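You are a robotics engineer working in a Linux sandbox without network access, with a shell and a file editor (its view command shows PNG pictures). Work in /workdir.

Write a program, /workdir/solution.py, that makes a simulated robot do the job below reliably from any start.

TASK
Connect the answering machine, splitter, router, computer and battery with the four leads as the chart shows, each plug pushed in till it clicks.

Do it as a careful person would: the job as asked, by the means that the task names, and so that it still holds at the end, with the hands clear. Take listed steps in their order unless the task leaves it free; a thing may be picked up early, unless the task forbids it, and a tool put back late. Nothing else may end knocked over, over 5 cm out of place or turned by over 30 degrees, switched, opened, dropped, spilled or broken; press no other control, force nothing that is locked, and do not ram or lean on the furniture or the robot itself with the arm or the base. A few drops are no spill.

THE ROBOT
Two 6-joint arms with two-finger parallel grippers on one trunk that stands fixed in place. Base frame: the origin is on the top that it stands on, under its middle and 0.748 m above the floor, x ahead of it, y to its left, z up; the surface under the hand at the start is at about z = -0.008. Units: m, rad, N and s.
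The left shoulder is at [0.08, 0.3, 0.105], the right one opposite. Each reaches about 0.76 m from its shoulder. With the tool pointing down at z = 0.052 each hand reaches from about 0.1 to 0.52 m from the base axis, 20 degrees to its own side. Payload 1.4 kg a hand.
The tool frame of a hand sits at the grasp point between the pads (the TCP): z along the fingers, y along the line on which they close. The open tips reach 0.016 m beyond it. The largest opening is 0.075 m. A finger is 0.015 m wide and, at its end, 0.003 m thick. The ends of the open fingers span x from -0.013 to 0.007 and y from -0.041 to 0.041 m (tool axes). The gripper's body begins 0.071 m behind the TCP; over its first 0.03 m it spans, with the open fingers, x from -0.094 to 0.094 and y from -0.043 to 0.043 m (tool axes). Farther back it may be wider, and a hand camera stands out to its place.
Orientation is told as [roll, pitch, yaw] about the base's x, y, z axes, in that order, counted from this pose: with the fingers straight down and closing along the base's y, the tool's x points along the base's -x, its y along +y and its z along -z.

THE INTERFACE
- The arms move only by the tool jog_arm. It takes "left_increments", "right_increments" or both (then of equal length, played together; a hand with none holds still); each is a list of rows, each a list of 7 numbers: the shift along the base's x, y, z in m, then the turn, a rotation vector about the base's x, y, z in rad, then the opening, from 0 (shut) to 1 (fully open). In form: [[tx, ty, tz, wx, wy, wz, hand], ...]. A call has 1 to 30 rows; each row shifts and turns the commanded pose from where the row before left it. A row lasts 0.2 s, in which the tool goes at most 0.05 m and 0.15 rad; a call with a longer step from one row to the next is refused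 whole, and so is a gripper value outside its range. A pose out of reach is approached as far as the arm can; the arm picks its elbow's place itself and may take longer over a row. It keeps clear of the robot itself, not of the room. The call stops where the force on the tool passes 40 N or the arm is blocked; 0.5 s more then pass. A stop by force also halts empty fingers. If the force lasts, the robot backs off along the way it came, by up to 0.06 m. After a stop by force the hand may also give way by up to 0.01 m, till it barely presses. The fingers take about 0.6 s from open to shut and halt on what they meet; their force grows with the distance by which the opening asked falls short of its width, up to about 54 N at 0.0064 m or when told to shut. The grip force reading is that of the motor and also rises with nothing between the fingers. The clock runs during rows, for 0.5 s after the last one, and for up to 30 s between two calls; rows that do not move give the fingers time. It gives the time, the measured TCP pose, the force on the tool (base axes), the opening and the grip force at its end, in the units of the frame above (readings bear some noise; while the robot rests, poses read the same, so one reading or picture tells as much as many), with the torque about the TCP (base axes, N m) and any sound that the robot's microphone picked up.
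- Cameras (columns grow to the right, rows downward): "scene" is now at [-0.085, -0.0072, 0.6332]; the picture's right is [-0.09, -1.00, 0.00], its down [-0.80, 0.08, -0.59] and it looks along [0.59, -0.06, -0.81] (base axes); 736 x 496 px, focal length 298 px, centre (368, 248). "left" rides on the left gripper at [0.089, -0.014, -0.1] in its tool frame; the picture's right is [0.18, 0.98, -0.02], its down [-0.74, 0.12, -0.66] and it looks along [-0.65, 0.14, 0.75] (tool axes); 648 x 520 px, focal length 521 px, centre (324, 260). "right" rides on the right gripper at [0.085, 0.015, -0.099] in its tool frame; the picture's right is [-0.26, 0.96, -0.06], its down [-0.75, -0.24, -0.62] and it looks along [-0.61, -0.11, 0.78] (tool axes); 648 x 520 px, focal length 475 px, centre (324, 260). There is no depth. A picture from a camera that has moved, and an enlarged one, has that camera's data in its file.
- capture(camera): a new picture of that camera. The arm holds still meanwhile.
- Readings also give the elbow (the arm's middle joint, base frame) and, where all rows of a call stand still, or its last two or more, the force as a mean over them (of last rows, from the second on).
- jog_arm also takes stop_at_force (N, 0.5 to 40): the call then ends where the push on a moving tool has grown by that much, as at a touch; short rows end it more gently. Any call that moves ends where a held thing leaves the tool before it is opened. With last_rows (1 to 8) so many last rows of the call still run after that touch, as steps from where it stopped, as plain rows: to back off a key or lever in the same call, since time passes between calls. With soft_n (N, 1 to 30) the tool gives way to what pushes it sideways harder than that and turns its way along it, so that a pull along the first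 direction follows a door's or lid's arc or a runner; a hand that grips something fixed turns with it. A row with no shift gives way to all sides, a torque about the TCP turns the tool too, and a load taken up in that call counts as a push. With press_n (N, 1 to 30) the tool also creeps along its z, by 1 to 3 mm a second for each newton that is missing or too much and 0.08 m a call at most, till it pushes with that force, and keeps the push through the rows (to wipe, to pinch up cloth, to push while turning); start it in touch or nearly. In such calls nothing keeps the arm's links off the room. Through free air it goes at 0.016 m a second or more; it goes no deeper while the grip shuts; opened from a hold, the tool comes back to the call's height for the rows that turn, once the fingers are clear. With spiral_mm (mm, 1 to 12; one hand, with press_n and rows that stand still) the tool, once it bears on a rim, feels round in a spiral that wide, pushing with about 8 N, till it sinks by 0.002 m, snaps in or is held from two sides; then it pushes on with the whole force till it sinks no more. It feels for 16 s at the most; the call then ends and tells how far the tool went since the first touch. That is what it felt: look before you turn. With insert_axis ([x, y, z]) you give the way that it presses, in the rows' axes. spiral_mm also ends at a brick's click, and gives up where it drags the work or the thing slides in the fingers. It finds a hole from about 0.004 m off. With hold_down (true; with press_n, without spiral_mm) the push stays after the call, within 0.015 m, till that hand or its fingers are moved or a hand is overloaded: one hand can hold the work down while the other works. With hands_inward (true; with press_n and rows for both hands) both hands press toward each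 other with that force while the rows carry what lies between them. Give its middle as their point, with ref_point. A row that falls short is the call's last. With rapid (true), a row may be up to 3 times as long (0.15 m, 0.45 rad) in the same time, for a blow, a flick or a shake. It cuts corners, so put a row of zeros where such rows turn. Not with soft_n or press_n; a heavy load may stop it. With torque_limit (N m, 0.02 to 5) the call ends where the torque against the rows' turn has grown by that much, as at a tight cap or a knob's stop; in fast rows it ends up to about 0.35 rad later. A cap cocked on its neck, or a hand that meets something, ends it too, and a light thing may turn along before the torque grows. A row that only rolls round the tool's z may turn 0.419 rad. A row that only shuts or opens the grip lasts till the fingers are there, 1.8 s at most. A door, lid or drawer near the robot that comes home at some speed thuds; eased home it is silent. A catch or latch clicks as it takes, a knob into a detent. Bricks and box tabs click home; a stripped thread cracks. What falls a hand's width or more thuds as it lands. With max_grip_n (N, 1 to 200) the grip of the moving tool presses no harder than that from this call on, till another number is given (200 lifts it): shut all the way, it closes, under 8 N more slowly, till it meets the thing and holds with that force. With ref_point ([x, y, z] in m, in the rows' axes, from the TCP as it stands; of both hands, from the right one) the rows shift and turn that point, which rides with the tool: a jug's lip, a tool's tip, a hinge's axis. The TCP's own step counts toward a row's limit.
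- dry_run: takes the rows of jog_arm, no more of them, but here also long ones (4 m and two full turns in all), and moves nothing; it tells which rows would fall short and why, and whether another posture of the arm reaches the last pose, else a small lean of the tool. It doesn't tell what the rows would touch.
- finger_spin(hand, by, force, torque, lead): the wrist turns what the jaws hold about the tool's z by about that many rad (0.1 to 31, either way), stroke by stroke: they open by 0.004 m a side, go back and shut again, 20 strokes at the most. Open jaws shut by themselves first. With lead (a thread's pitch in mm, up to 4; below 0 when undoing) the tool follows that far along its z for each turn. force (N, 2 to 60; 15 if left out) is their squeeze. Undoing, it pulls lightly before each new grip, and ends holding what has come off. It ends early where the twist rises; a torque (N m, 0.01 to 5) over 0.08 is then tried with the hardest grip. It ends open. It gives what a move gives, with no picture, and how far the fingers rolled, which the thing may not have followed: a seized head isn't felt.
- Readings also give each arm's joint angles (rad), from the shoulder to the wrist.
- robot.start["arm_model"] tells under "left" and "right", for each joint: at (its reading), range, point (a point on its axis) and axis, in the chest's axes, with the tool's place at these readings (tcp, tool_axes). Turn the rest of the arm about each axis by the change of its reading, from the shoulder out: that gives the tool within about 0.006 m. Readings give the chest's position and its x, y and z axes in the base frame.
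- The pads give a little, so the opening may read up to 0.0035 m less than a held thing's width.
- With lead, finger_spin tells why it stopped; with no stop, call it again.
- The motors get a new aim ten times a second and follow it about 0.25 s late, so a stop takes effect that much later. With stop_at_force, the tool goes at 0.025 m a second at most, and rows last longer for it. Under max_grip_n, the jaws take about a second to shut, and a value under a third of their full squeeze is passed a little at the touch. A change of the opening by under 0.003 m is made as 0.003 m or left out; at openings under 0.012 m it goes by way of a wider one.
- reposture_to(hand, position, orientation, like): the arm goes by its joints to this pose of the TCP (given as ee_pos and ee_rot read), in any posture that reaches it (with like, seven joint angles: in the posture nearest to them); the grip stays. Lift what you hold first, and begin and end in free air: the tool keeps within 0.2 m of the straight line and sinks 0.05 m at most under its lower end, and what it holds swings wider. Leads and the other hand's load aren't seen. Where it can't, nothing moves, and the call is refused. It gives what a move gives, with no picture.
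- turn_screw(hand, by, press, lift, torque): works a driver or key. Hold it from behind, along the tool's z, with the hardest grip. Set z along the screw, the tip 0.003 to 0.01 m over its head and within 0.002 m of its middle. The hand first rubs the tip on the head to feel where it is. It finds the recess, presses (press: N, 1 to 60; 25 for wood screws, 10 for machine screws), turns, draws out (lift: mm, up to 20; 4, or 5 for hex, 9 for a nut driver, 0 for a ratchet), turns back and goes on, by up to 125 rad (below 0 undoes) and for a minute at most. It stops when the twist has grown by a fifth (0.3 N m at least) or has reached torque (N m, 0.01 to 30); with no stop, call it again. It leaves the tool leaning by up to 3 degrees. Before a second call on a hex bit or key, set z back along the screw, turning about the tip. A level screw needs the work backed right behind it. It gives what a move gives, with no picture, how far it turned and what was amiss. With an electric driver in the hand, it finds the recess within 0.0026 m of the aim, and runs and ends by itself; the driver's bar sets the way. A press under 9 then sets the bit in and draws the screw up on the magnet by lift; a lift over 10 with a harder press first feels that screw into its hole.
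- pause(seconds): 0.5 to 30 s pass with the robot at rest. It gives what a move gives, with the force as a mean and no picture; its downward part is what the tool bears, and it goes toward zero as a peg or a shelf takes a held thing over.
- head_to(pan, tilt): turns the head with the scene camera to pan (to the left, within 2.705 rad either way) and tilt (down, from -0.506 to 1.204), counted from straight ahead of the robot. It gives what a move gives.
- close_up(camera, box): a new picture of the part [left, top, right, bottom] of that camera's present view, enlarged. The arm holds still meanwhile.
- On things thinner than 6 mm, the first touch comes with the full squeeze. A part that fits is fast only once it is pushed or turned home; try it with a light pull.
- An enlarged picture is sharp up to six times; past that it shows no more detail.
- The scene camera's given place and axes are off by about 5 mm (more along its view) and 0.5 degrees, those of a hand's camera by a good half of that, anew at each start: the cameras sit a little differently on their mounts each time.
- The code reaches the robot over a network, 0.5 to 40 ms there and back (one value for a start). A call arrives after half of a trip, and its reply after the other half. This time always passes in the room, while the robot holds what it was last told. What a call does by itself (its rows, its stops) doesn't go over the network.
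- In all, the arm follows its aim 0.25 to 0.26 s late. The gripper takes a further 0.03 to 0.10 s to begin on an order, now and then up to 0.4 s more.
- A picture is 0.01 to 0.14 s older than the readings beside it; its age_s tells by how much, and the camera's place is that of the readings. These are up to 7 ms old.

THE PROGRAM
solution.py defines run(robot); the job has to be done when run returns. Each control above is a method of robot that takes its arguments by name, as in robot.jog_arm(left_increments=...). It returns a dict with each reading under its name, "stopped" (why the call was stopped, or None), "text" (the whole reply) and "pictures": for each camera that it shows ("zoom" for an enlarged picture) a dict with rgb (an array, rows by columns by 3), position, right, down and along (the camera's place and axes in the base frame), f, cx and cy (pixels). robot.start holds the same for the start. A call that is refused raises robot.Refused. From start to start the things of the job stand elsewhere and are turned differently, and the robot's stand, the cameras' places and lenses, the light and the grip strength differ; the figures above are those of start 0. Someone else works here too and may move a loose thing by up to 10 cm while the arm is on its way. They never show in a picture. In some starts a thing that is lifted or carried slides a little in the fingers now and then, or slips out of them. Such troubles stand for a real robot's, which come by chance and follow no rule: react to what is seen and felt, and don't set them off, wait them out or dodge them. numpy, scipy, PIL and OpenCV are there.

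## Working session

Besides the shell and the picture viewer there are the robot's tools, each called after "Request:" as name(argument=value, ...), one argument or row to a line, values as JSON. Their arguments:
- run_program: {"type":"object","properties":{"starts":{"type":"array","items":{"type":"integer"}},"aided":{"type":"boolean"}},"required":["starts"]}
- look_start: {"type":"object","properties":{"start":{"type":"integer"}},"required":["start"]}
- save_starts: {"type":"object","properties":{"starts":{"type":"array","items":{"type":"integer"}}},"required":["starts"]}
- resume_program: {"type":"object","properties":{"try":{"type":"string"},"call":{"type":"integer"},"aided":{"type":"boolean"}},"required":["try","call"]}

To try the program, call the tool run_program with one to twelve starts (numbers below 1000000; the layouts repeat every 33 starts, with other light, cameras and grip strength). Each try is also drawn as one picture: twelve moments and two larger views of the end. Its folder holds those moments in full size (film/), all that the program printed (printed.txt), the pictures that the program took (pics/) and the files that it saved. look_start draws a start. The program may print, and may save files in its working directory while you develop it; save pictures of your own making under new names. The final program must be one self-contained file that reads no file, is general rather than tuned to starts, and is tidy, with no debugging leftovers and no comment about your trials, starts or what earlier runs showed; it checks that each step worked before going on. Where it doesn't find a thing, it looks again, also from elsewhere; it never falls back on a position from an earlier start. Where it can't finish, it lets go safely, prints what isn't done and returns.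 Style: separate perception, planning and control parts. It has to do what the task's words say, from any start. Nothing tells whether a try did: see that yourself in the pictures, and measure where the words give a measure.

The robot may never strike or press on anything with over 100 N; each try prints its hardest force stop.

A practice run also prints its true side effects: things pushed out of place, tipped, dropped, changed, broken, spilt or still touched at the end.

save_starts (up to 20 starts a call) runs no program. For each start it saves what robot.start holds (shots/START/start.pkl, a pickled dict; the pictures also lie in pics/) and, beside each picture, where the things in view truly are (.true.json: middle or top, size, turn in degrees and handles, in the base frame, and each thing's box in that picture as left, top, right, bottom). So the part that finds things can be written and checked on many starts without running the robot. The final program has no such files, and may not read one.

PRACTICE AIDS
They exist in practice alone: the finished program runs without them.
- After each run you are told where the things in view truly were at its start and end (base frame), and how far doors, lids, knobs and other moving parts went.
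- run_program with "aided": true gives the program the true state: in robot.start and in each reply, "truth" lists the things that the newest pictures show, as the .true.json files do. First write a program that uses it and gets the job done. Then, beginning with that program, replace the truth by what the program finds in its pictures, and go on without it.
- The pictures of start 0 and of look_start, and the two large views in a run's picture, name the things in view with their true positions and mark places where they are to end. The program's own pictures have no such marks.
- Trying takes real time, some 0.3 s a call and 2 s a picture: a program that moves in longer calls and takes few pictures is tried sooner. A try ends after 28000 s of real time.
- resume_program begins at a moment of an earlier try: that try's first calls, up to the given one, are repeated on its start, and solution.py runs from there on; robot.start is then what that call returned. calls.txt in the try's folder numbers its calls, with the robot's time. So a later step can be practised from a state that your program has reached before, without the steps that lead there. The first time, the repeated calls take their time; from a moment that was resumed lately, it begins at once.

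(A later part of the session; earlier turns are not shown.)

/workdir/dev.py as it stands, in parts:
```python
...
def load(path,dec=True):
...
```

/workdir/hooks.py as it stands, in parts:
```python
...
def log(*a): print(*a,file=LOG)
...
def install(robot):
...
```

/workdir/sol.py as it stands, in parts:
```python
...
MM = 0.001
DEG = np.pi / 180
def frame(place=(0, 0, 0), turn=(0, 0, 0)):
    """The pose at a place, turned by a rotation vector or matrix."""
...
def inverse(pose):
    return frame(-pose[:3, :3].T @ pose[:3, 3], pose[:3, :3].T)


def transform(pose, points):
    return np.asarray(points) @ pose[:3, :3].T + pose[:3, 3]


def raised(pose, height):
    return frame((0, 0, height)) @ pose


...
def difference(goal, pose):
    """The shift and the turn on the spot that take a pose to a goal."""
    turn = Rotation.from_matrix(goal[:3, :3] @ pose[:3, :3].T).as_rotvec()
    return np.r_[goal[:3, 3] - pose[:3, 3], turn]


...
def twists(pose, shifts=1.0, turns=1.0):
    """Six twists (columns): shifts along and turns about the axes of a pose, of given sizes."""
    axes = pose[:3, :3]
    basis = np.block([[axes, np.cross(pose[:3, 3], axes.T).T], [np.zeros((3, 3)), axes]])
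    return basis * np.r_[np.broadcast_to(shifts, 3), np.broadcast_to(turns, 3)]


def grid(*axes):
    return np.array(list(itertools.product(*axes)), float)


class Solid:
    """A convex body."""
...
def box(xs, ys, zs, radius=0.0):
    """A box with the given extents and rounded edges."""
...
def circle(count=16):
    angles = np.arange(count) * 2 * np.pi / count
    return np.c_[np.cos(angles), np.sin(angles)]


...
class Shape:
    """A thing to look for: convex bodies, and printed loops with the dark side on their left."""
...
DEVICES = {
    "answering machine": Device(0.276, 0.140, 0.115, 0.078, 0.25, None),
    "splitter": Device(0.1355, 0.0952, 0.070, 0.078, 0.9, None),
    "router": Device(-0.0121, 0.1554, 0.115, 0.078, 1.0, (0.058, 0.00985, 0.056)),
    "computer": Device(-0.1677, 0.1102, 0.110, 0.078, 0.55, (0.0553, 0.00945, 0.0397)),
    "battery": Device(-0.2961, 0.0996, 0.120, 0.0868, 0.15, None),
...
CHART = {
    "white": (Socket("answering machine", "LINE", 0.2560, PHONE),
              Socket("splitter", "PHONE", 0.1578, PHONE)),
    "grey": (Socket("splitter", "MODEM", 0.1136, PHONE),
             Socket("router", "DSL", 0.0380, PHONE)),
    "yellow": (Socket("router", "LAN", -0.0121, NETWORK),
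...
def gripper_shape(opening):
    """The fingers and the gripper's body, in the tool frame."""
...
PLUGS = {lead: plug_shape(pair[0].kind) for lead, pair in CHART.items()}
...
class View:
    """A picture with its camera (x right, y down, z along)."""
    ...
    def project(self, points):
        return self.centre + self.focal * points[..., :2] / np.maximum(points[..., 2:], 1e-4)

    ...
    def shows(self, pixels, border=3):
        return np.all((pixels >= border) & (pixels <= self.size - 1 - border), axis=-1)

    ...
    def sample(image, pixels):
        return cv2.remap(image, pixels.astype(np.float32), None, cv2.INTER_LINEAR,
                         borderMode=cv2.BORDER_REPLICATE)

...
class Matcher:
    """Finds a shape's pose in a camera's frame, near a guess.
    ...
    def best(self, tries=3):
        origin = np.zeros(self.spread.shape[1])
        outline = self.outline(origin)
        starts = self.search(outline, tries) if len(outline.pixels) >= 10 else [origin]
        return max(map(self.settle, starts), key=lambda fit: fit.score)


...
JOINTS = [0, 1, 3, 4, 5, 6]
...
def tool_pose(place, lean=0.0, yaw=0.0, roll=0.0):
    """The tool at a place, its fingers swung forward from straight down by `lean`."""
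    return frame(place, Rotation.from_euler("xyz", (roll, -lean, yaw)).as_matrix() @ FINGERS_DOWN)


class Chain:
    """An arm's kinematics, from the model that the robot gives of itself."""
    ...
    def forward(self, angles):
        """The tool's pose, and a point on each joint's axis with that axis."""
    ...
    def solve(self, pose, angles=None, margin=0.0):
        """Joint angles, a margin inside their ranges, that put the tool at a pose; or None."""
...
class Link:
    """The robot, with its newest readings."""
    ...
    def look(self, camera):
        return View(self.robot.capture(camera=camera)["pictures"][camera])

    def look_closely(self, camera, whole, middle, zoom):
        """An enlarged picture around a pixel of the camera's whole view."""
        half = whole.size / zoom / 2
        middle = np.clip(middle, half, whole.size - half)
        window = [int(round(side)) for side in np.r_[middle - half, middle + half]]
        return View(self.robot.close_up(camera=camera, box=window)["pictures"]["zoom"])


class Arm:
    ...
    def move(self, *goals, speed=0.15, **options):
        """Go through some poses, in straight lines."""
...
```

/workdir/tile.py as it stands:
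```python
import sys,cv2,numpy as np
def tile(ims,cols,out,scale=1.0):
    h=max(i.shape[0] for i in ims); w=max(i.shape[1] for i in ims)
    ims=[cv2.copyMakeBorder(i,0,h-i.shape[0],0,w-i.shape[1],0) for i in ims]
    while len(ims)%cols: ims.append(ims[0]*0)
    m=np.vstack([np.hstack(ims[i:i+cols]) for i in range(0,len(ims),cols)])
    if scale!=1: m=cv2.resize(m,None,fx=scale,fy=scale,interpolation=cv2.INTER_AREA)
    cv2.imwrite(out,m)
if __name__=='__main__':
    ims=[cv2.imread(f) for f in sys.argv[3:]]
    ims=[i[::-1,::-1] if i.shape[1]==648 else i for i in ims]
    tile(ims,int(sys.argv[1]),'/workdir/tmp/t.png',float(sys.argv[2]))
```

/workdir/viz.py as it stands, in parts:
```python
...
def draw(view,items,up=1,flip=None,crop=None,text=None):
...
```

View /workdir/tmp/t.png

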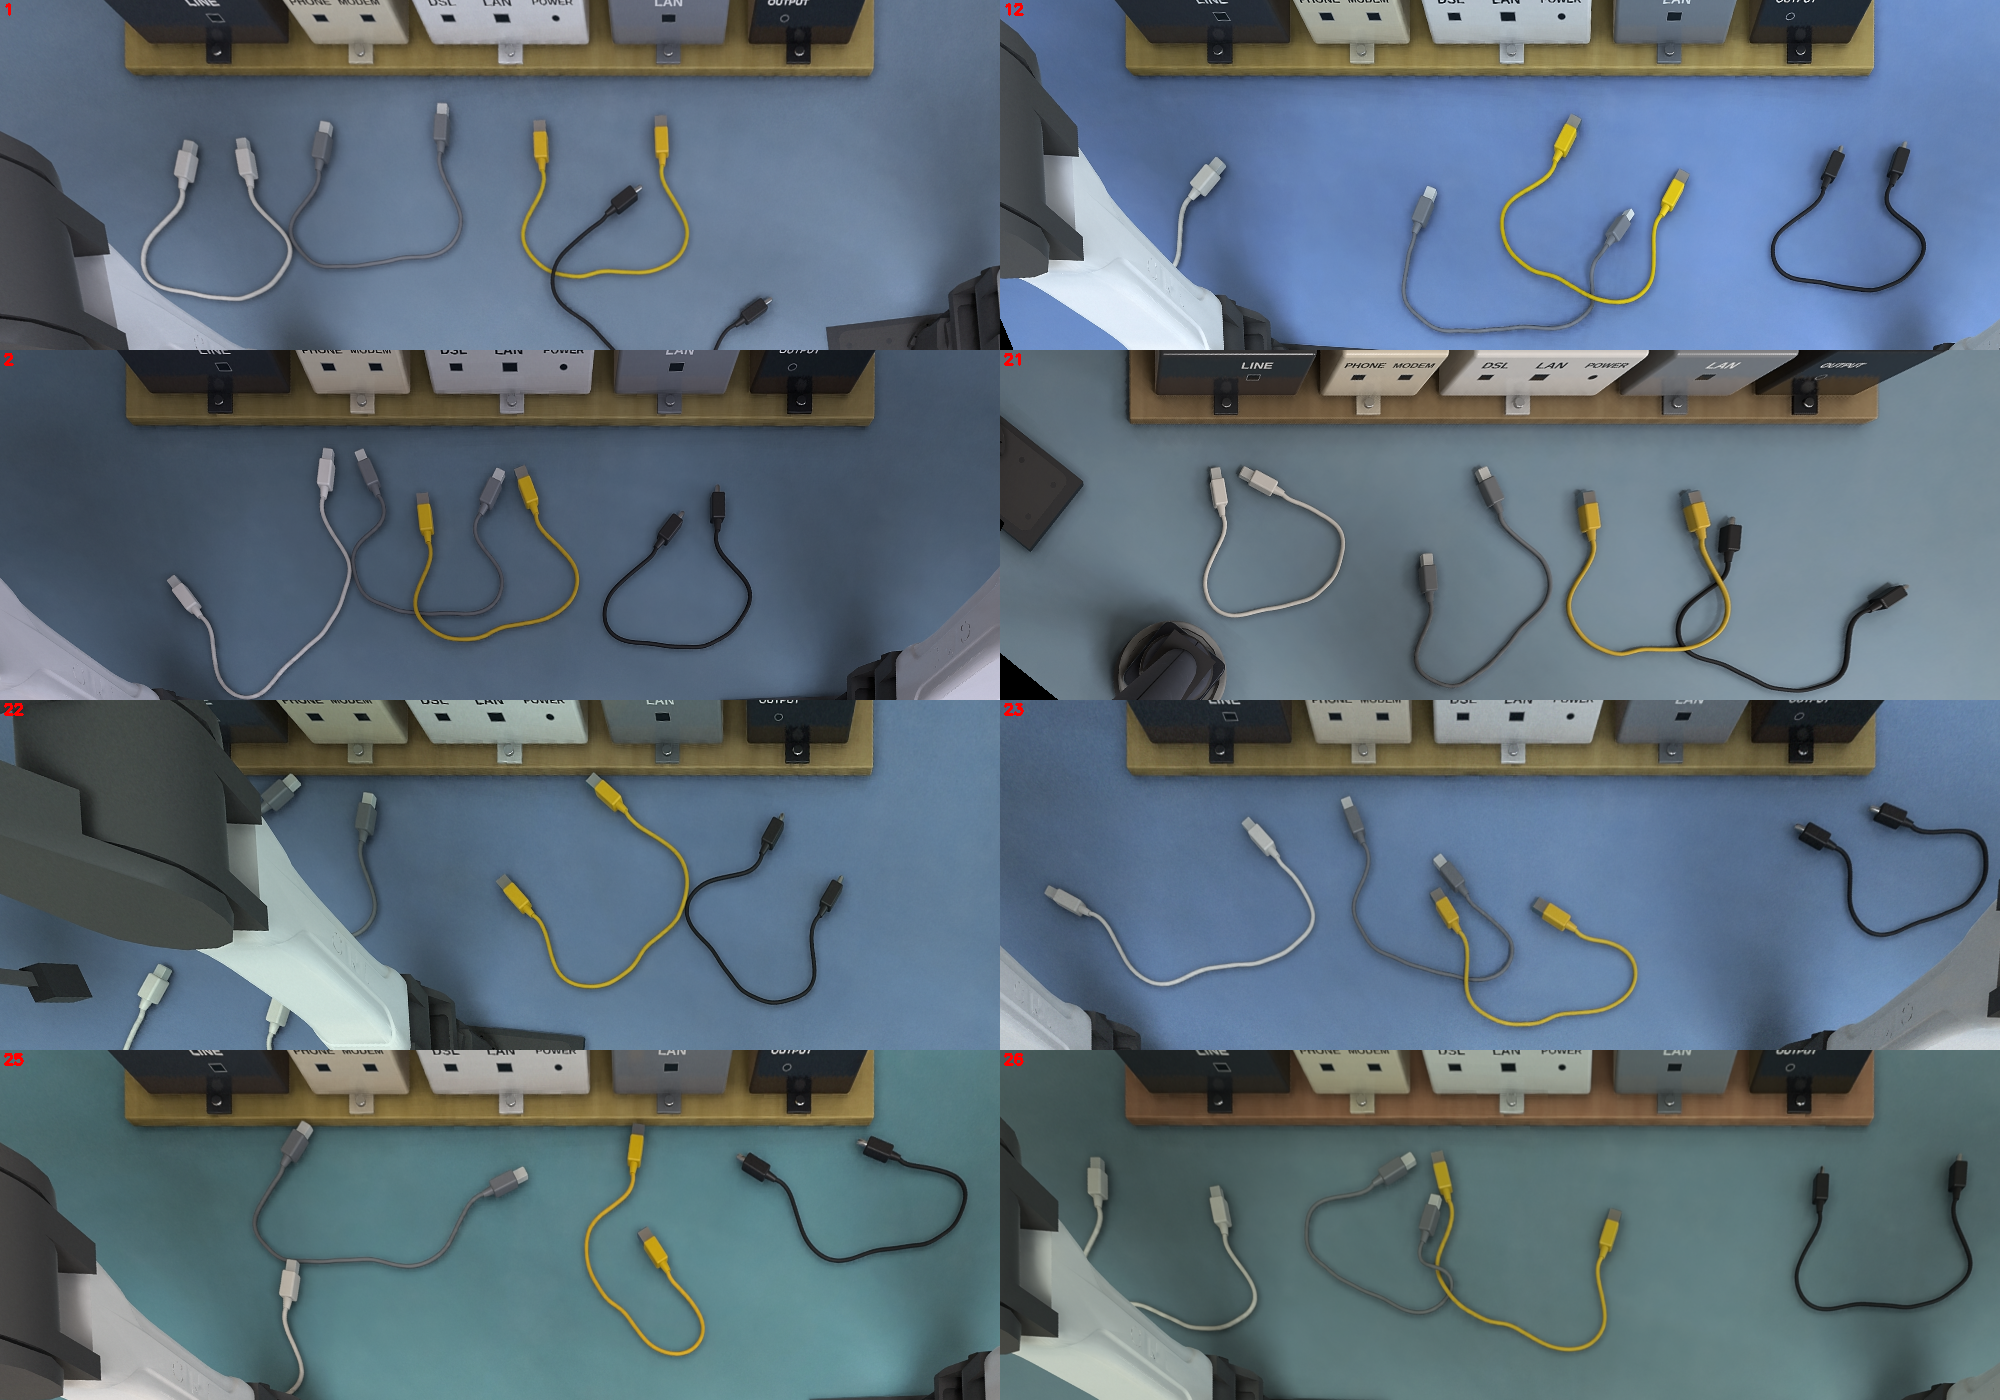

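View /workdir/tmp/t2.png

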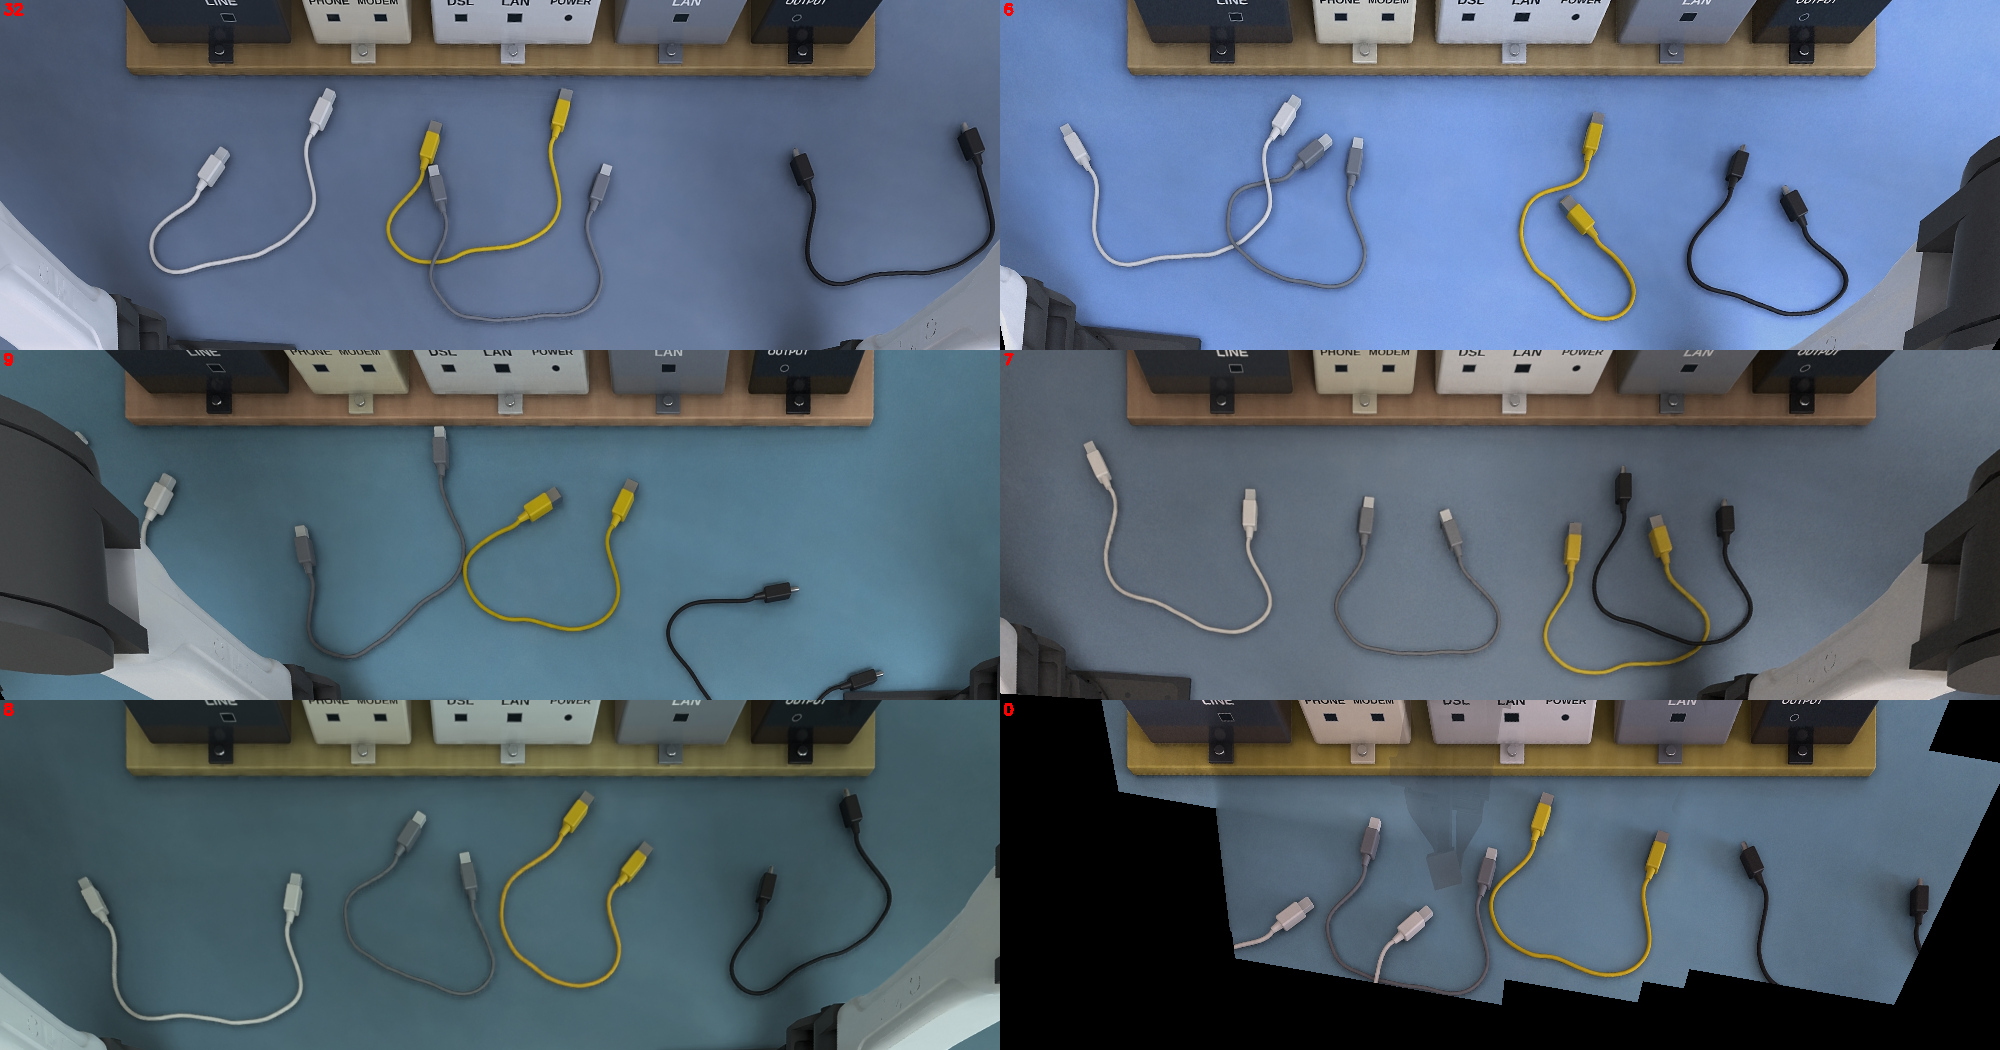

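```bash
cd /workdir && cat > tmp/col.py <<'E'
import sys; sys.path.insert(0,'/workdir')
from sol import *; import pickle
np.set_printoptions(precision=2,suppress=True,linewidth=250,floatmode='fixed',sign=' ')
D=pickle.load(open('tmp/mos.pkl','rb'))
M=np.array([[1/3,1/3,1/3],[1,0,-1],[-.5,1,-.5]])
for s,(sc,F,zs,T) in D.items():
    vs=[View(z) for z in zs]; B=inverse(View(sc).stated)
    def col(pts):
        o=[]
        for v in vs:
            px=v.project(pts); k=v.shows(px)
            if k.any(): o.append(v.sample(v.rgb,px[k][None])[0])
        return M@np.log(np.median(np.concatenate(o),0)+8) if o else np.full(3,np.nan)
    d=DEVICES['router']; W=col(transform(F,grid([0],d.middle+np.linspace(-.06,.06,20),[.03,.035])))
    Wt=col(transform(F,grid([0.006,.045],d.middle+np.linspace(-.06,.06,20),[.078])))
    Tb=col(transform(F,grid(np.linspace(-.2,-.04,10),np.linspace(-.35,.35,30),[0])))
    o=f'{s:2d} W{W} top{Wt-W} T{Tb-Wt} '
    for l in CHART:
        cs=[]
        for t in T:
            if t['name'].startswith(l) and 'plug' in t['name']:
                G=B@frame(t['centre'],(0,0,(t['yaw']+90)*DEG))@frame((.013,0,0))
                v=max(vs,key=lambda v:np.minimum(v.project(G[:3,3]),v.size-v.project(G[:3,3])).min())
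                f=Matcher(v,PLUGS[l],G,twists(G,(.005,.005,.001),(.01,.01,.03)),spacing=2).best()
                cs.append(col(transform(f.pose,grid(np.linspace(-.022,-.004,8),[-.003,0,.003],[.006])))-Wt)
        if cs: o+=f'{l[0]}{np.array([cs[0][0],*cs[-1]])} '
    print(o)
E
python3 tmp/col.py
```

```text
 1 W[ 5.24 -0.05 -0.02] top[ 0.16  0.02  0.00] T[-0.55 -0.29  0.01] w[-0.25 -0.23  0.03 -0.00] g[-0.70 -0.65 -0.08 -0.01] y[-0.65 -0.64  1.52  0.56] b[-1.45 -1.37 -0.04 -0.02] 
12 W[ 5.25 -0.08  0.01] top[ 0.15  0.02 -0.00] T[-0.43 -0.49 -0.04] w[-0.18 -0.18  0.05  0.01] g[-0.56 -0.46 -0.13 -0.02] y[-0.67 -0.64  1.98  0.84] b[-1.37 -1.38 -0.01 -0.01] 
 2 W[ 4.94 -0.05 -0.03] top[ 0.15  0.01 -0.00] T[-0.53 -0.30  0.04] w[ 0.00  0.06  0.03  0.00] g[-0.54 -0.49 -0.08 -0.01] y[-0.56 -0.54  1.67  0.65] b[-1.30 -1.35 -0.01 -0.01] 
21 W[ 5.18  0.06  0.00] top[ 0.13  0.01  0.00] T[-0.41 -0.28  0.03] w[-0.08 -0.10  0.02 -0.00] g[-0.70 -0.58 -0.08 -0.01] y[-0.47 -0.48  1.19  0.41] b[-1.34 -1.25 -0.04 -0.01] 
22 W[ 5.13 -0.04  0.06] top[ 0.16  0.02  0.00] T[-0.53 -0.39 -0.03] w[-0.01  0.02  0.02  0.00] g[-0.80 -0.81 -0.06 -0.01] y[-0.65 -0.64  1.69  0.62] b[-1.47 -1.39  0.00 -0.04] 
23 W[ 5.16 -0.06  0.01] top[ 0.15  0.02  0.00] T[-0.48 -0.41 -0.02] w[-0.28 -0.10  0.02 -0.00] g[-0.65 -0.63 -0.07 -0.01] y[-0.58 -0.51  1.35  0.48] b[-1.57 -1.52 -0.00 -0.03] 
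25 W[ 5.16  0.05  0.01] top[ 0.17  0.02 -0.00] T[-0.53 -0.45  0.14] w[-0.12 -0.12  0.03  0.01] g[-0.76 -0.61 -0.11 -0.01] y[-0.81 -0.74  2.00  0.83] b[-1.53 -1.48 -0.01 -0.02] 
26 W[ 5.08  0.03  0.06] top[ 0.15  0.02  0.00] T[-0.53 -0.28  0.05] w[-0.29 -0.22  0.04  0.00] g[-0.64 -0.67 -0.07 -0.02] y[-0.61 -0.58  1.41  0.54] b[-1.52 -1.53  0.00 -0.02] 
32 W[ 5.15 -0.08 -0.02] top[ 0.15  0.00  0.00] T[-0.54 -0.30 -0.02] w[-0.04 -0.03  0.02 -0.00] g[-0.57 -0.48 -0.12 -0.02] y[-0.66 -0.61  1.74  0.71] b[-1.45 -1.43 -0.02 -0.02] 
 6 W[ 5.26 -0.11 -0.02] top[ 0.12  0.03 -0.00] T[-0.34 -0.48 -0.02] w[-0.07 -0.03  0.01  0.00] g[-0.58 -0.53 -0.12 -0.01] y[-0.71 -0.69  1.77  0.72] b[-1.42 -1.36  0.00 -0.02] 
 9 W[ 5.04 -0.02  0.01] top[ 0.15  0.02  0.00] T[-0.45 -0.43  0.08] w[-0.14 -0.14  0.04  0.01] g[-0.72 -0.58 -0.09 -0.02] y[-0.71 -0.71  2.01  0.86] b[-1.34 -1.30 -0.03 -0.01] 
 7 W[ 5.16  0.07 -0.00] top[ 0.16  0.01 -0.01] T[-0.61 -0.28  0.01] w[-0.10 -0.08  0.03  0.01] g[-0.56 -0.53 -0.07 -0.00] y[-0.60 -0.74  1.19  0.44] b[-1.60 -1.59  0.00 -0.01] 
 8 W[ 5.07 -0.04  0.05] top[ 0.16  0.01  0.00] T[-0.71 -0.33  0.05] w[-0.23 -0.12  0.03  0.00] g[-0.65 -0.64 -0.07 -0.01] y[-0.66 -0.68  1.72  0.66] b[-1.57 -1.53  0.01 -0.02] 
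 0 W[ 5.13  0.05 -0.05] top[ 0.10  0.03  0.00] T[-0.48 -0.40  0.07] w[-0.13 -0.07  0.02  0.01] g[-0.66 -0.63 -0.08 -0.01] y[-0.60 -0.61  1.59  0.68] b[-1.45 -1.42 -0.02 -0.04] 
```

```bash
cd /workdir && cat > solution.py <<'E'
import sys; sys.path.insert(0,'/workdir')
from e1 import *
def run(robot):
    rec=install(robot); link=Link(rec); a=Arm(link,'left')
    a.move(tool_pose([0.3,0.3,0.11],0.0,0))
    def dry(g):
        up=raised(g,0.08)
        r=robot.dry_run(left_increments=[[*difference(up,a.pose_read),.4],[*difference(g,up),.4]])
        return r
    log(dry(tool_pose([.3,.3,.01],.5))); log(dry(tool_pose([.18,.3,.01],.5)))
    def scan(name,f,xs):
        for x in xs:
            g=f(x); r=dry(g); q=a.chain.solve(g); cam=transform(g,(.089,-.014,-.1))
            log(name,round(x,3),'ik',None if q is None else q/DEG,'cam',cam*1000,r['text'][:260].replace('\n',' | '))
    scan('l.5',lambda x:tool_pose([x,.3,.01],.5),[.28,.26,.25,.24,.23,.22])
    scan('l0',lambda x:tool_pose([x,.3,.01],0),[.25,.23,.21,.19,.17])
    scan('l-.4',lambda x:tool_pose([x,.3,.01],-.4),[.19,.17,.15,.13])
    scan('side',lambda x:tool_pose([x,.3,.01],.5,-1.5),[.2,.17,.14])
    scan('pole',lambda x:tool_pose([x,0,.01],.5),[.2,.18,.16,.14,.12])
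    scan('plate',lambda x:tool_pose([x,.21,.0],0,-1.5),[.14,.1,.06])
    a.move(tool_pose([0.3,0.15,0.07],0.5,0.9)); link.act('head_to',pan=0.6,tilt=1.1); v=link.look('scene')
    link.look_closely('scene',v,v.project(transform(inverse(v.stated),(.23,.1,.15))),2.5)
    b=Arm(link,'right'); a.move(tool_pose([0.3,0.3,0.03],0.5,0)); b.move(tool_pose([0.25,-0.1,0.2],0.5,1.57)); b.jog([np.zeros(6)]); link.look('right')
E
```

```text
(no output)
```

Request:
run_program(
  starts=[0],
  aided=true,
)

```text
start 0: the program ran to its end; ended at 11 s after 39 calls; force stops 0; side effects: none; picture: runs/012_start0/film.png
truly, at the start (base frame, m): white phone lead middle [0.171, 0.247, -0.004]; white phone plug middle [0.241, 0.251, -0.002], turned -139.0 degrees; white phone plug middle [0.239, 0.131, -0.001], turned -134.0 degrees; grey phone lead middle [0.218, 0.136, -0.005]; grey phone plug middle [0.319, 0.178, -0.002], turned -101.0 degrees; grey phone plug middle [0.297, 0.06, -0.002], turned -101.0 degrees; yellow network lead middle [0.251, -0.025, -0.005]; yellow network plug middle [0.355, 0.01, -0.002], turned -104.0 degrees; yellow network plug middle [0.325, -0.106, -0.002], turned -104.0 degrees; black power lead middle [0.224, -0.301, -0.005]; black power plug middle [0.325, -0.202, -0.002], turned -61.0 degrees; black power plug middle [0.299, -0.37, -0.002], turned -87.0 degrees; wiring chart middle [0.669, 0.009, 0.16], turned -86.0 degrees
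truly, at the end (base frame, m): white phone lead middle [0.171, 0.247, -0.004]; white phone plug middle [0.241, 0.251, -0.002], turned -139.0 degrees; white phone plug middle [0.239, 0.131, -0.001], turned -134.0 degrees; grey phone lead middle [0.218, 0.136, -0.005]; grey phone plug middle [0.319, 0.178, -0.002], turned -101.0 degrees; grey phone plug middle [0.297, 0.06, -0.002], turned -101.0 degrees; yellow network lead middle [0.251, -0.025, -0.005]; yellow network plug middle [0.355, 0.01, -0.002], turned -104.0 degrees; yellow network plug middle [0.325, -0.106, -0.002], turned -104.0 degrees; black power lead middle [0.224, -0.301, -0.005]; black power plug middle [0.325, -0.202, -0.002], turned -61.0 degrees; black power plug middle [0.299, -0.37, -0.002], turned -87.0 degrees; wiring chart middle [0.669, 0.009, 0.16], turned -86.0 degrees
```

```bash
cd /workdir && cut -c1-420 runs/012_start0/log.txt; ls runs/012_start0/pics/*png
```

```text
 #2 1.4 l d[-98.7   2.8  -1.8] [299.5 298.3 109.9] [-0.1  0.3 -0.1] F [2.  0.1 1.3] op 74.9 0.1  
{'stopped': None, 'text': 'every row is in reach', 'every row is in reach': '', 'truth': [{'name': 'white phone lead', 'centre': [0.171, 0.247, -0.004], 'corners': [[0.161, 0.33, -0.006], [0.151, 0.175, -0.003], [0.224, 0.146, 0.0], [0.197, 0.326, -0.006]], 'top_z': 0.0}, {'name': 'white phone plug', 'centre': [0.241, 0.251, -0.002], 'size': [0.013, 0.012, 0.048], 'yaw': -139.0, 'tilt': 90, 'foot_top_z': [-0.008, 0.0
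{'stopped': None, 'text': "left hand would fall short: row 1, 2 (row 1: the arm would meet the robot's body; short by 0.043 m and 0.175 rad; no clear posture reaches the last pose from here)", 'left hand would fall short': "row 1, 2 (row 1: the arm would meet the robot's body; short by 0.043 m and 0.175 rad; no clear posture reaches the last pose from here)", 'truth': [{'name': 'white phone lead', 'centre': [0.171, 0
l.5 0.28 ik [  0.  -23.6 152.   23.   90.    0. ] cam [154.  286.   55.1] every row is in reach
l.5 0.26 ik [  0.  -29.8 155.   26.1  90.    0. ] cam [134.  286.   55.1] left hand would fall short: row 2 (row 2: the arm would meet the robot's body; short by 0.076 m and 0.0 rad; another posture of the arm reaches the last pose)
l.5 0.25 ik [  0.  -33.1 156.4  28.   90.    0. ] cam [124.  286.   55.1] left hand would fall short: row 2 (row 2: the arm would meet the robot's body; short by 0.081 m and 0.017 rad; no clear posture reaches the last pose from here; it does with the tool turned by [0.157, 0.192, 0.087] rad about the base axes)
l.5 0.24 ik [  0.  -36.5 157.7  30.2  90.    0. ] cam [114.  286.   55.1] left hand would fall short: row 1, 2 (row 1: the arm would meet the robot's body; short by 0.007 m and 0.052 rad; no clear posture reaches the last pose from here; it does with the tool turned by [0.227, 0.0, 0.122] rad about the base axes)
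l.5 0.23 ik [  0.  -40.1 158.8  32.6  90.    0. ] cam [104.  286.   55.1] left hand would fall short: row 1, 2 (row 1: the arm would meet the robot's body; short by 0.012 m and 0.087 rad; no clear posture reaches the last pose from here; it does with the tool turned by [0.0, 0.524, 0.0] rad about the base axes)
l.5 0.22 ik [  0.  -43.8 159.9  35.3  90.    0. ] cam [ 94.  286.   55.1] left hand would fall short: row 1, 2 (row 1: the arm would meet the robot's body; short by 0.018 m and 0.105 rad; no clear posture reaches the last pose from here; it does with the tool turned by [0.332, 0.367, 0.175] rad about the base axes)
l0 0.25 ik [  0.   -1.8 133.7  48.2  90.    0. ] cam [161. 286. 110.] every row is in reach
l0 0.23 ik [  0.   -6.3 137.8  48.5  90.    0. ] cam [141. 286. 110.] every row is in reach
l0 0.21 ik [  0.  -11.1 141.7  49.4  90.    0. ] cam [121. 286. 110.] left hand would fall short: row 2 (row 2: the arm would meet the robot's body; short by 0.045 m and 0.0 rad; no clear posture reaches the last pose from here; it does with the tool turned by [-0.192, 0.192, 0.0] rad about the base axes)
l0 0.19 ik [  0.  -16.2 145.4  50.8  90.    0. ] cam [101. 286. 110.] left hand would fall short: row 2 (row 2: the arm would meet the robot's body; short by 0.067 m and 0.0 rad; no clear posture reaches the last pose from here; it does with the tool turned by [-0.367, 0.367, 0.0] rad about the base axes)
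l0 0.17 ik [  0.  -21.6 148.8  52.8  90.    0. ] cam [ 81. 286. 110.] left hand would fall short: row 1, 2 (row 1: the arm would meet the robot's body; short by 0.004 m and 0.0 rad; no clear posture reaches the last pose from here; it does with the tool turned by [0.0, 0.524, 0.0] rad about the base axes)
l-.4 0.19 ik [  0.    9.3 131.4  62.2  90.    0. ] cam [147.  286.  136.8] every row is in reach
l-.4 0.17 ik [  0.    5.3 136.1  61.6  90.    0. ] cam [127.  286.  136.8] left hand would fall short: row 2 (row 2: the arm would meet the robot's body; short by 0.031 m and 0.0 rad; no clear posture reaches the last pose from here; it does with the tool turned by [-0.175, 0.192, 0.07] rad about the base axes)
l-.4 0.15 ik [  0.    1.1 140.5  61.3  90.    0. ] cam [107.  286.  136.8] left hand would fall short: row 2 (row 2: the arm would meet the robot's body; short by 0.078 m and 0.0 rad; no clear posture reaches the last pose from here; it does with the tool turned by [-0.349, 0.367, 0.14] rad about the base axes)
l-.4 0.13 ik [  0.   -3.3 144.8  61.4  90.    0. ] cam [ 87.  286.  136.8] left hand would fall short: row 1, 2 (row 1: the arm would meet the robot's body; short by 0.02 m and 0.035 rad; no clear posture reaches the last pose from here; it does with the tool turned by [0.0, 0.524, 0.0] rad about the base axes)
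side 0.2 ik [ -16.6  -22.3  149.1   59.9   62.1 -104.2] cam [177.1 424.7  55.1] every row is in reach
side 0.17 ik [ -20.9  -29.8  153.1   65.8   62.7 -109. ] cam [147.1 424.7  55.1] left hand would fall short: row 1, 2 (row 1: the arm would meet the robot's body; short by 0.011 m and 0.122 rad; no clear posture reaches the last pose from here; it does with the tool turned by [-0.035, 0.454, -0.244] rad about the base axes)
side 0.14 ik [ -27.9  -37.3  156.2   73.5   64.  -116.7] cam [117.1 424.7  55.1] left hand would fall short: row 1, 2 (row 1: the arm would meet the robot's body; short by 0.036 m and 0.349 rad; no clear posture reaches the last pose from here)
pole 0.2 ik [ 71.7  12.7 117.7  40.  117.1  69.4] cam [ 74.  -14.   55.1] every row is in reach
pole 0.18 ik [ 75.2  12.  118.5  41.7 117.6  73.3] cam [ 54.  -14.   55.1] every row is in reach
pole 0.16 ik [ 78.9  11.5 118.9  43.5 118.1  77.4] cam [ 34.  -14.   55.1] left hand would fall short: row 2 (row 2: the arm would meet the robot's body; short by 0.05 m and 0.0 rad; no clear posture reaches the last pose from here; it does with the tool turned by [0.0, 0.262, 0.0] rad about the base axes)
pole 0.14 ik [ 82.6  11.4 119.1  45.5 118.4  81.6] cam [ 14.  -14.   55.1] left hand would fall short: row 1, 2 (row 1: the arm would meet the robot's body; short by 0.019 m and 0.035 rad; no clear posture reaches the last pose from here; it does with the tool turned by [0.157, 0.192, 0.087] rad about the base axes)
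pole 0.12 ik [ 86.4  11.5 118.9  47.7 118.6  85.9] cam [ -6.  -14.   55.1] left hand would fall short: row 1, 2 (row 1: the arm would meet the robot's body; short by 0.037 m and 0.052 rad; no clear posture reaches the last pose from here; it does with the tool turned by [0.0, 0.524, 0.0] rad about the base axes)
plate 0.14 ik [ 58.1 -19.3 149.9  49.4  90.  -27.8] cam [119.7 297.8 100. ] left hand would fall short: row 2 (row 2: the arm would meet the robot's body; short by 0.075 m and 0.0 rad; no clear posture reaches the last pose from here; it does with the tool turned by [-0.035, 0.524, 0.0] rad about the base axes)
plate 0.1 ik [ 72.1 -24.2 152.7  51.5  90.  -13.9] cam [ 79.7 297.8 100. ] left hand would fall short: row 1, 2 (row 1: the arm would meet the robot's body; short by 0.054 m and 0.367 rad; no clear posture reaches the last pose from here)
plate 0.06 ik [ 88.6 -26.3 153.8  52.5  90.    2.6] cam [ 39.7 297.8 100. ] left hand would fall short: row 1, 2 (row 1: the arm would meet the robot's body; short by 0.106 m and 0.611 rad; no clear posture reaches the last pose from here)
 #3 3.9 l d[   0.5 -148.3  -39.9] [299.7 153.2  71.5] [ -0.3 -28.6  51.8] F [-0.7  1.5 -1.1] op 74.9 0.0  
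 #8 7.4 l d[  0.9 146.6 -41. ] [301.1 298.   29.1] [ -0.  -28.7  -0.1] F [ 1.1 -1.   0.7] op 74.9 0.0  
 #9 10.5 r d[-149.3  196.5   73.2] [ 250.8 -102.1  198.8] [  0.3 -28.3  89.5] F [-1.6 -1.5 -1.6] op 74.9 0.1  
 #10 11.2 r d[0. 0. 0.] [ 250.6 -102.1  198.8] [  0.3 -28.3  89.5] F [ 0.6 -0.2  0. ] op 74.9 0.0  
runs/012_start0/pics/000_left.png
runs/012_start0/pics/000_right.png
runs/012_start0/pics/000_scene.png
runs/012_start0/pics/001_left.png
runs/012_start0/pics/034_scene.png
runs/012_start0/pics/035_zoom.png
runs/012_start0/pics/036_right.png
runs/012_start0/pics/041_right.png
```

```bash
cd /workdir && python3 - <<'E'
from sol import *; import dev,viz
from tile import tile
R=dev.load('runs/012_start0'); st=R[0][2]; ch=Chain(st,'left')
last=None; ims=[]
for n,k,r in R[3:]:
    if 'left_joint angles' in r: last=r
    for c,p in r['pictures'].items():
        v=View(p); T,pts,ax=ch.forward(np.array(last['left_joint angles'])[JOINTS]); B=inverse(v.stated)
        cam=Shape([box((.075,.115),(-.034,.006),(-.13,-.09))]); foot=Shape([box((.025,.095),(.2,.4),(-.008,.012)),box((.02,.10),(.26,.34),(0,.14))])
        im=viz.draw(v,[(gripper_shape(.075),B@T,(),(0,255,0)),(cam,B@T,(),(0,255,0)),(foot,B,(),(0,255,255))],flip=False)
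        for q in v.project(transform(B,pts)): cv2.circle(im,tuple(q.astype(int).tolist()),3,(0,0,255),-1)
        ims.append(im[::-1,::-1] if c=='right' else im)
tile([ims[0],ims[1],ims[3]],3,'tmp/t.png')
E
```

```text
(no output)
```

View /workdir/tmp/t.png

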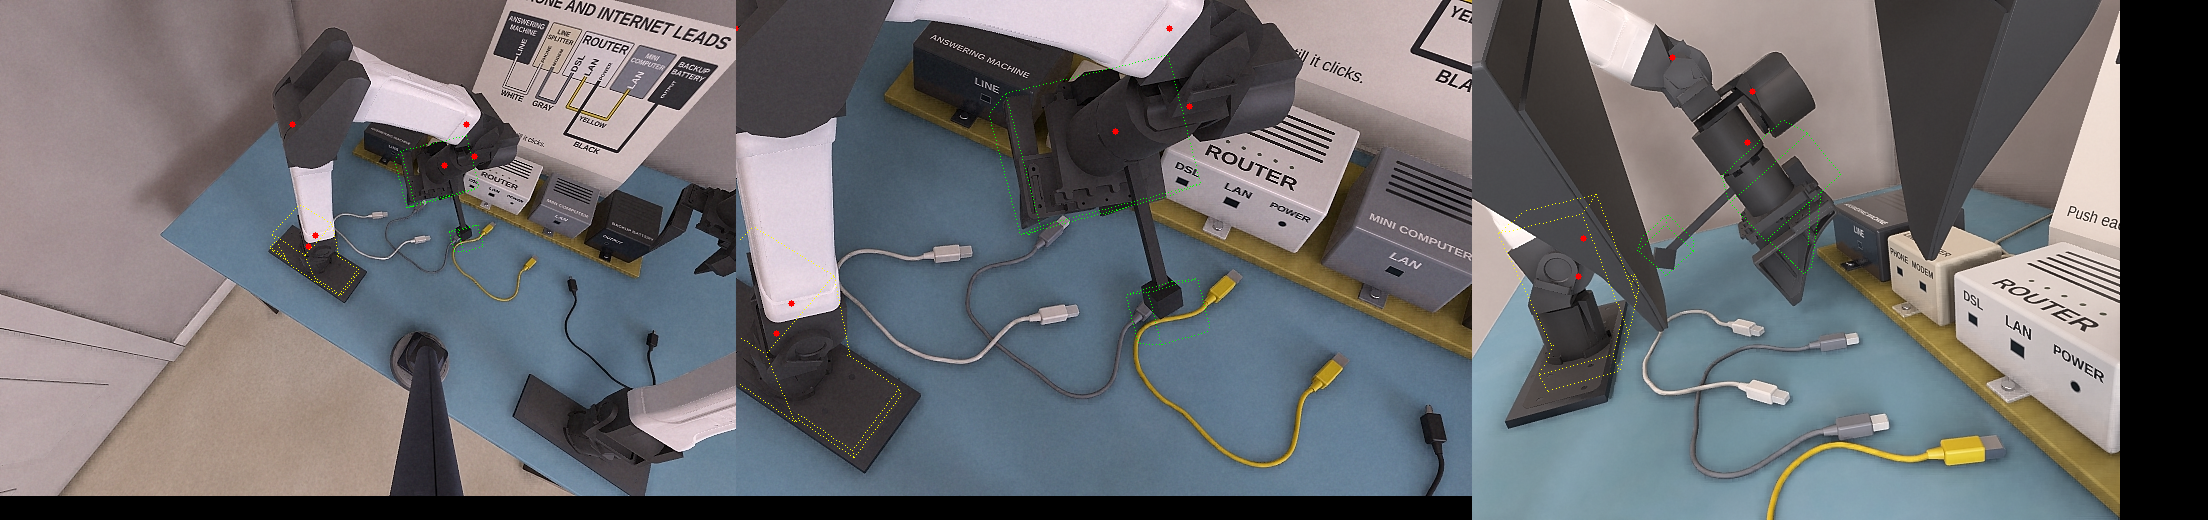

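```bash
cd /workdir && grep -h grip runs/011_*/log.txt | cut -c1-70 | paste - - ; cat > tmp/fing.py <<'E'
import sys; sys.path.insert(0,'/workdir')
from sol import *; import dev,glob,viz
from tile import tile
from scipy.optimize import least_squares
np.set_printoptions(precision=1,suppress=True,linewidth=200)
def shape(w,opening):
    wedges=w.reshape(2,2,5)
    solids = [Solid([(x * MM, side * (opening / 2 + y * MM), end[0] * MM) for end in wedge for x in end[1:3] for y in end[3:]]) for side in (1, -1) for wedge in wedges]
    for solid in solids: solid.sharp[:] = False
    return Shape(solids + [box((-0.094, 0.007), (-0.066, 0.066), (-0.11, -0.056))])
w0=np.array((((13.6, -6.2, 5.1, -0.2, 2.7), (-60, -77.5, 4.9, 2.5, 16.8)),((-2.2, -14.4, 5.0, 3.0, 4.0), (-60, -56.0, 5.4, 6.0, 27.9)))).ravel()
ims=[];offs=[]
for run in sorted(glob.glob('runs/011_*')):
    last=None
    for n,k,r in dev.load(run)[3:11]:
        if n=='jog_arm': last=r
        if n=='capture' and k['camera']!='scene':
            h=k['camera']; a=last[h+'_ee_rot']; v=View(r['pictures'][h]); G=inverse(v.stated)@tool_pose(last[h+'_ee_pos'],-a[1],a[2],a[0])
            roots = Shape([box((-0.1, 0.02), (-0.1, 0.1), (-0.12, -0.045))]), G, 0
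            S=shape(w0,last[h+'_opening']); f=Matcher(v,S,G,twists(np.eye(4),.0035,.25*DEG),[roots]).best()
            offs.append(difference(inverse(G)@f.pose,np.eye(4))*[1e3,1e3,1e3,57,57,57])
            if len(ims)<4: ims.append(viz.draw(v,[(S,f.pose,[roots])]))
offs=np.array(offs); print(offs.mean(0),offs.std(0)); tile(ims,2,'tmp/t.png')
E
python3 tmp/fing.py
```

```text
  fit#5 grip sup 0.82 n 271 off [-0.8  0.3 -1.3  3.5  0.8  0.2]	  fit#9 grip sup 0.83 n 225 off [-0.1  0.5  1.8  2.9 -0.7  0.3]
  fit#5 grip sup 0.81 n 251 off [-0.6  0.4 -1.2  3.7  0.8 -0.7]	  fit#9 grip sup 0.83 n 239 off [-0.9  1.  -0.7  3.5 -0.1  1.1]
  fit#5 grip sup 0.84 n 256 off [-1.5  0.5 -0.1  3.7 -0.3 -2.2]	  fit#5 grip sup 0.84 n 253 off [ 0.4  0.4 -1.1  3.5  0.7 -1.1]
  fit#9 grip sup 0.82 n 233 off [-0.3  0.7  0.2  3.   0.4  1.7]	  fit#5 grip sup 0.80 n 254 off [ 0.1  0.4 -1.4  2.  -0.6  0.1]
  fit#9 grip sup 0.85 n 215 off [ 0.7  1.3  1.2  2.  -0.4  0.4]	  fit#5 grip sup 0.81 n 230 off [-0.5  0.2  0.2  3.2 -0.3 -1.4]
  fit#9 grip sup 0.84 n 258 off [-0.3  0.5 -0.8  3.5 -0.8 -0.7]	  fit#5 grip sup 0.83 n 243 off [-1.  -0.2  0.3  3.   0.1 -0.7]
  fit#9 grip sup 0.82 n 254 off [-0.4 -0.1  1.   2.6 -0.7  0.1]	  fit#5 grip sup 0.82 n 250 off [-0.2  0.3  1.4  3.2 -0.2 -1.3]
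  fit#9 grip sup 0.81 n 262 off [-0.9  0.6 -0.2  3.8 -1.1  1.1]	  fit#5 grip sup 0.82 n 258 off [-0.6 -0.1 -0.2  3.5  0.1 -2. ]
  fit#9 grip sup 0.84 n 259 off [-0.3  0.9 -0.5  2.9 -0.7  0.8]	  fit#5 grip sup 0.81 n 272 off [-0.6  0.2  0.5  3.   0.4  0. ]
  fit#9 grip sup 0.83 n 265 off [-0.6 -0.  -0.7  4.3 -0.4  1.5]	  fit#5 grip sup 0.84 n 287 off [ 0.  -0.4 -0.   4.2  0.9 -0.8]
  fit#9 grip sup 0.84 n 256 off [ 0.2  0.3 -0.2  3.2 -0.8  1. ]	  fit#5 grip sup 0.81 n 279 off [-0.1  0.4 -0.   4.   0.6 -1. ]
  fit#9 grip sup 0.83 n 288 off [-0.4  0.  -1.4  4.  -1.2  1.5]	
[ 0.7 -1.5 -0.   0.1  0.8  0. ] [2.6 1.5 2.3 0.3 0.2 0.3]
```

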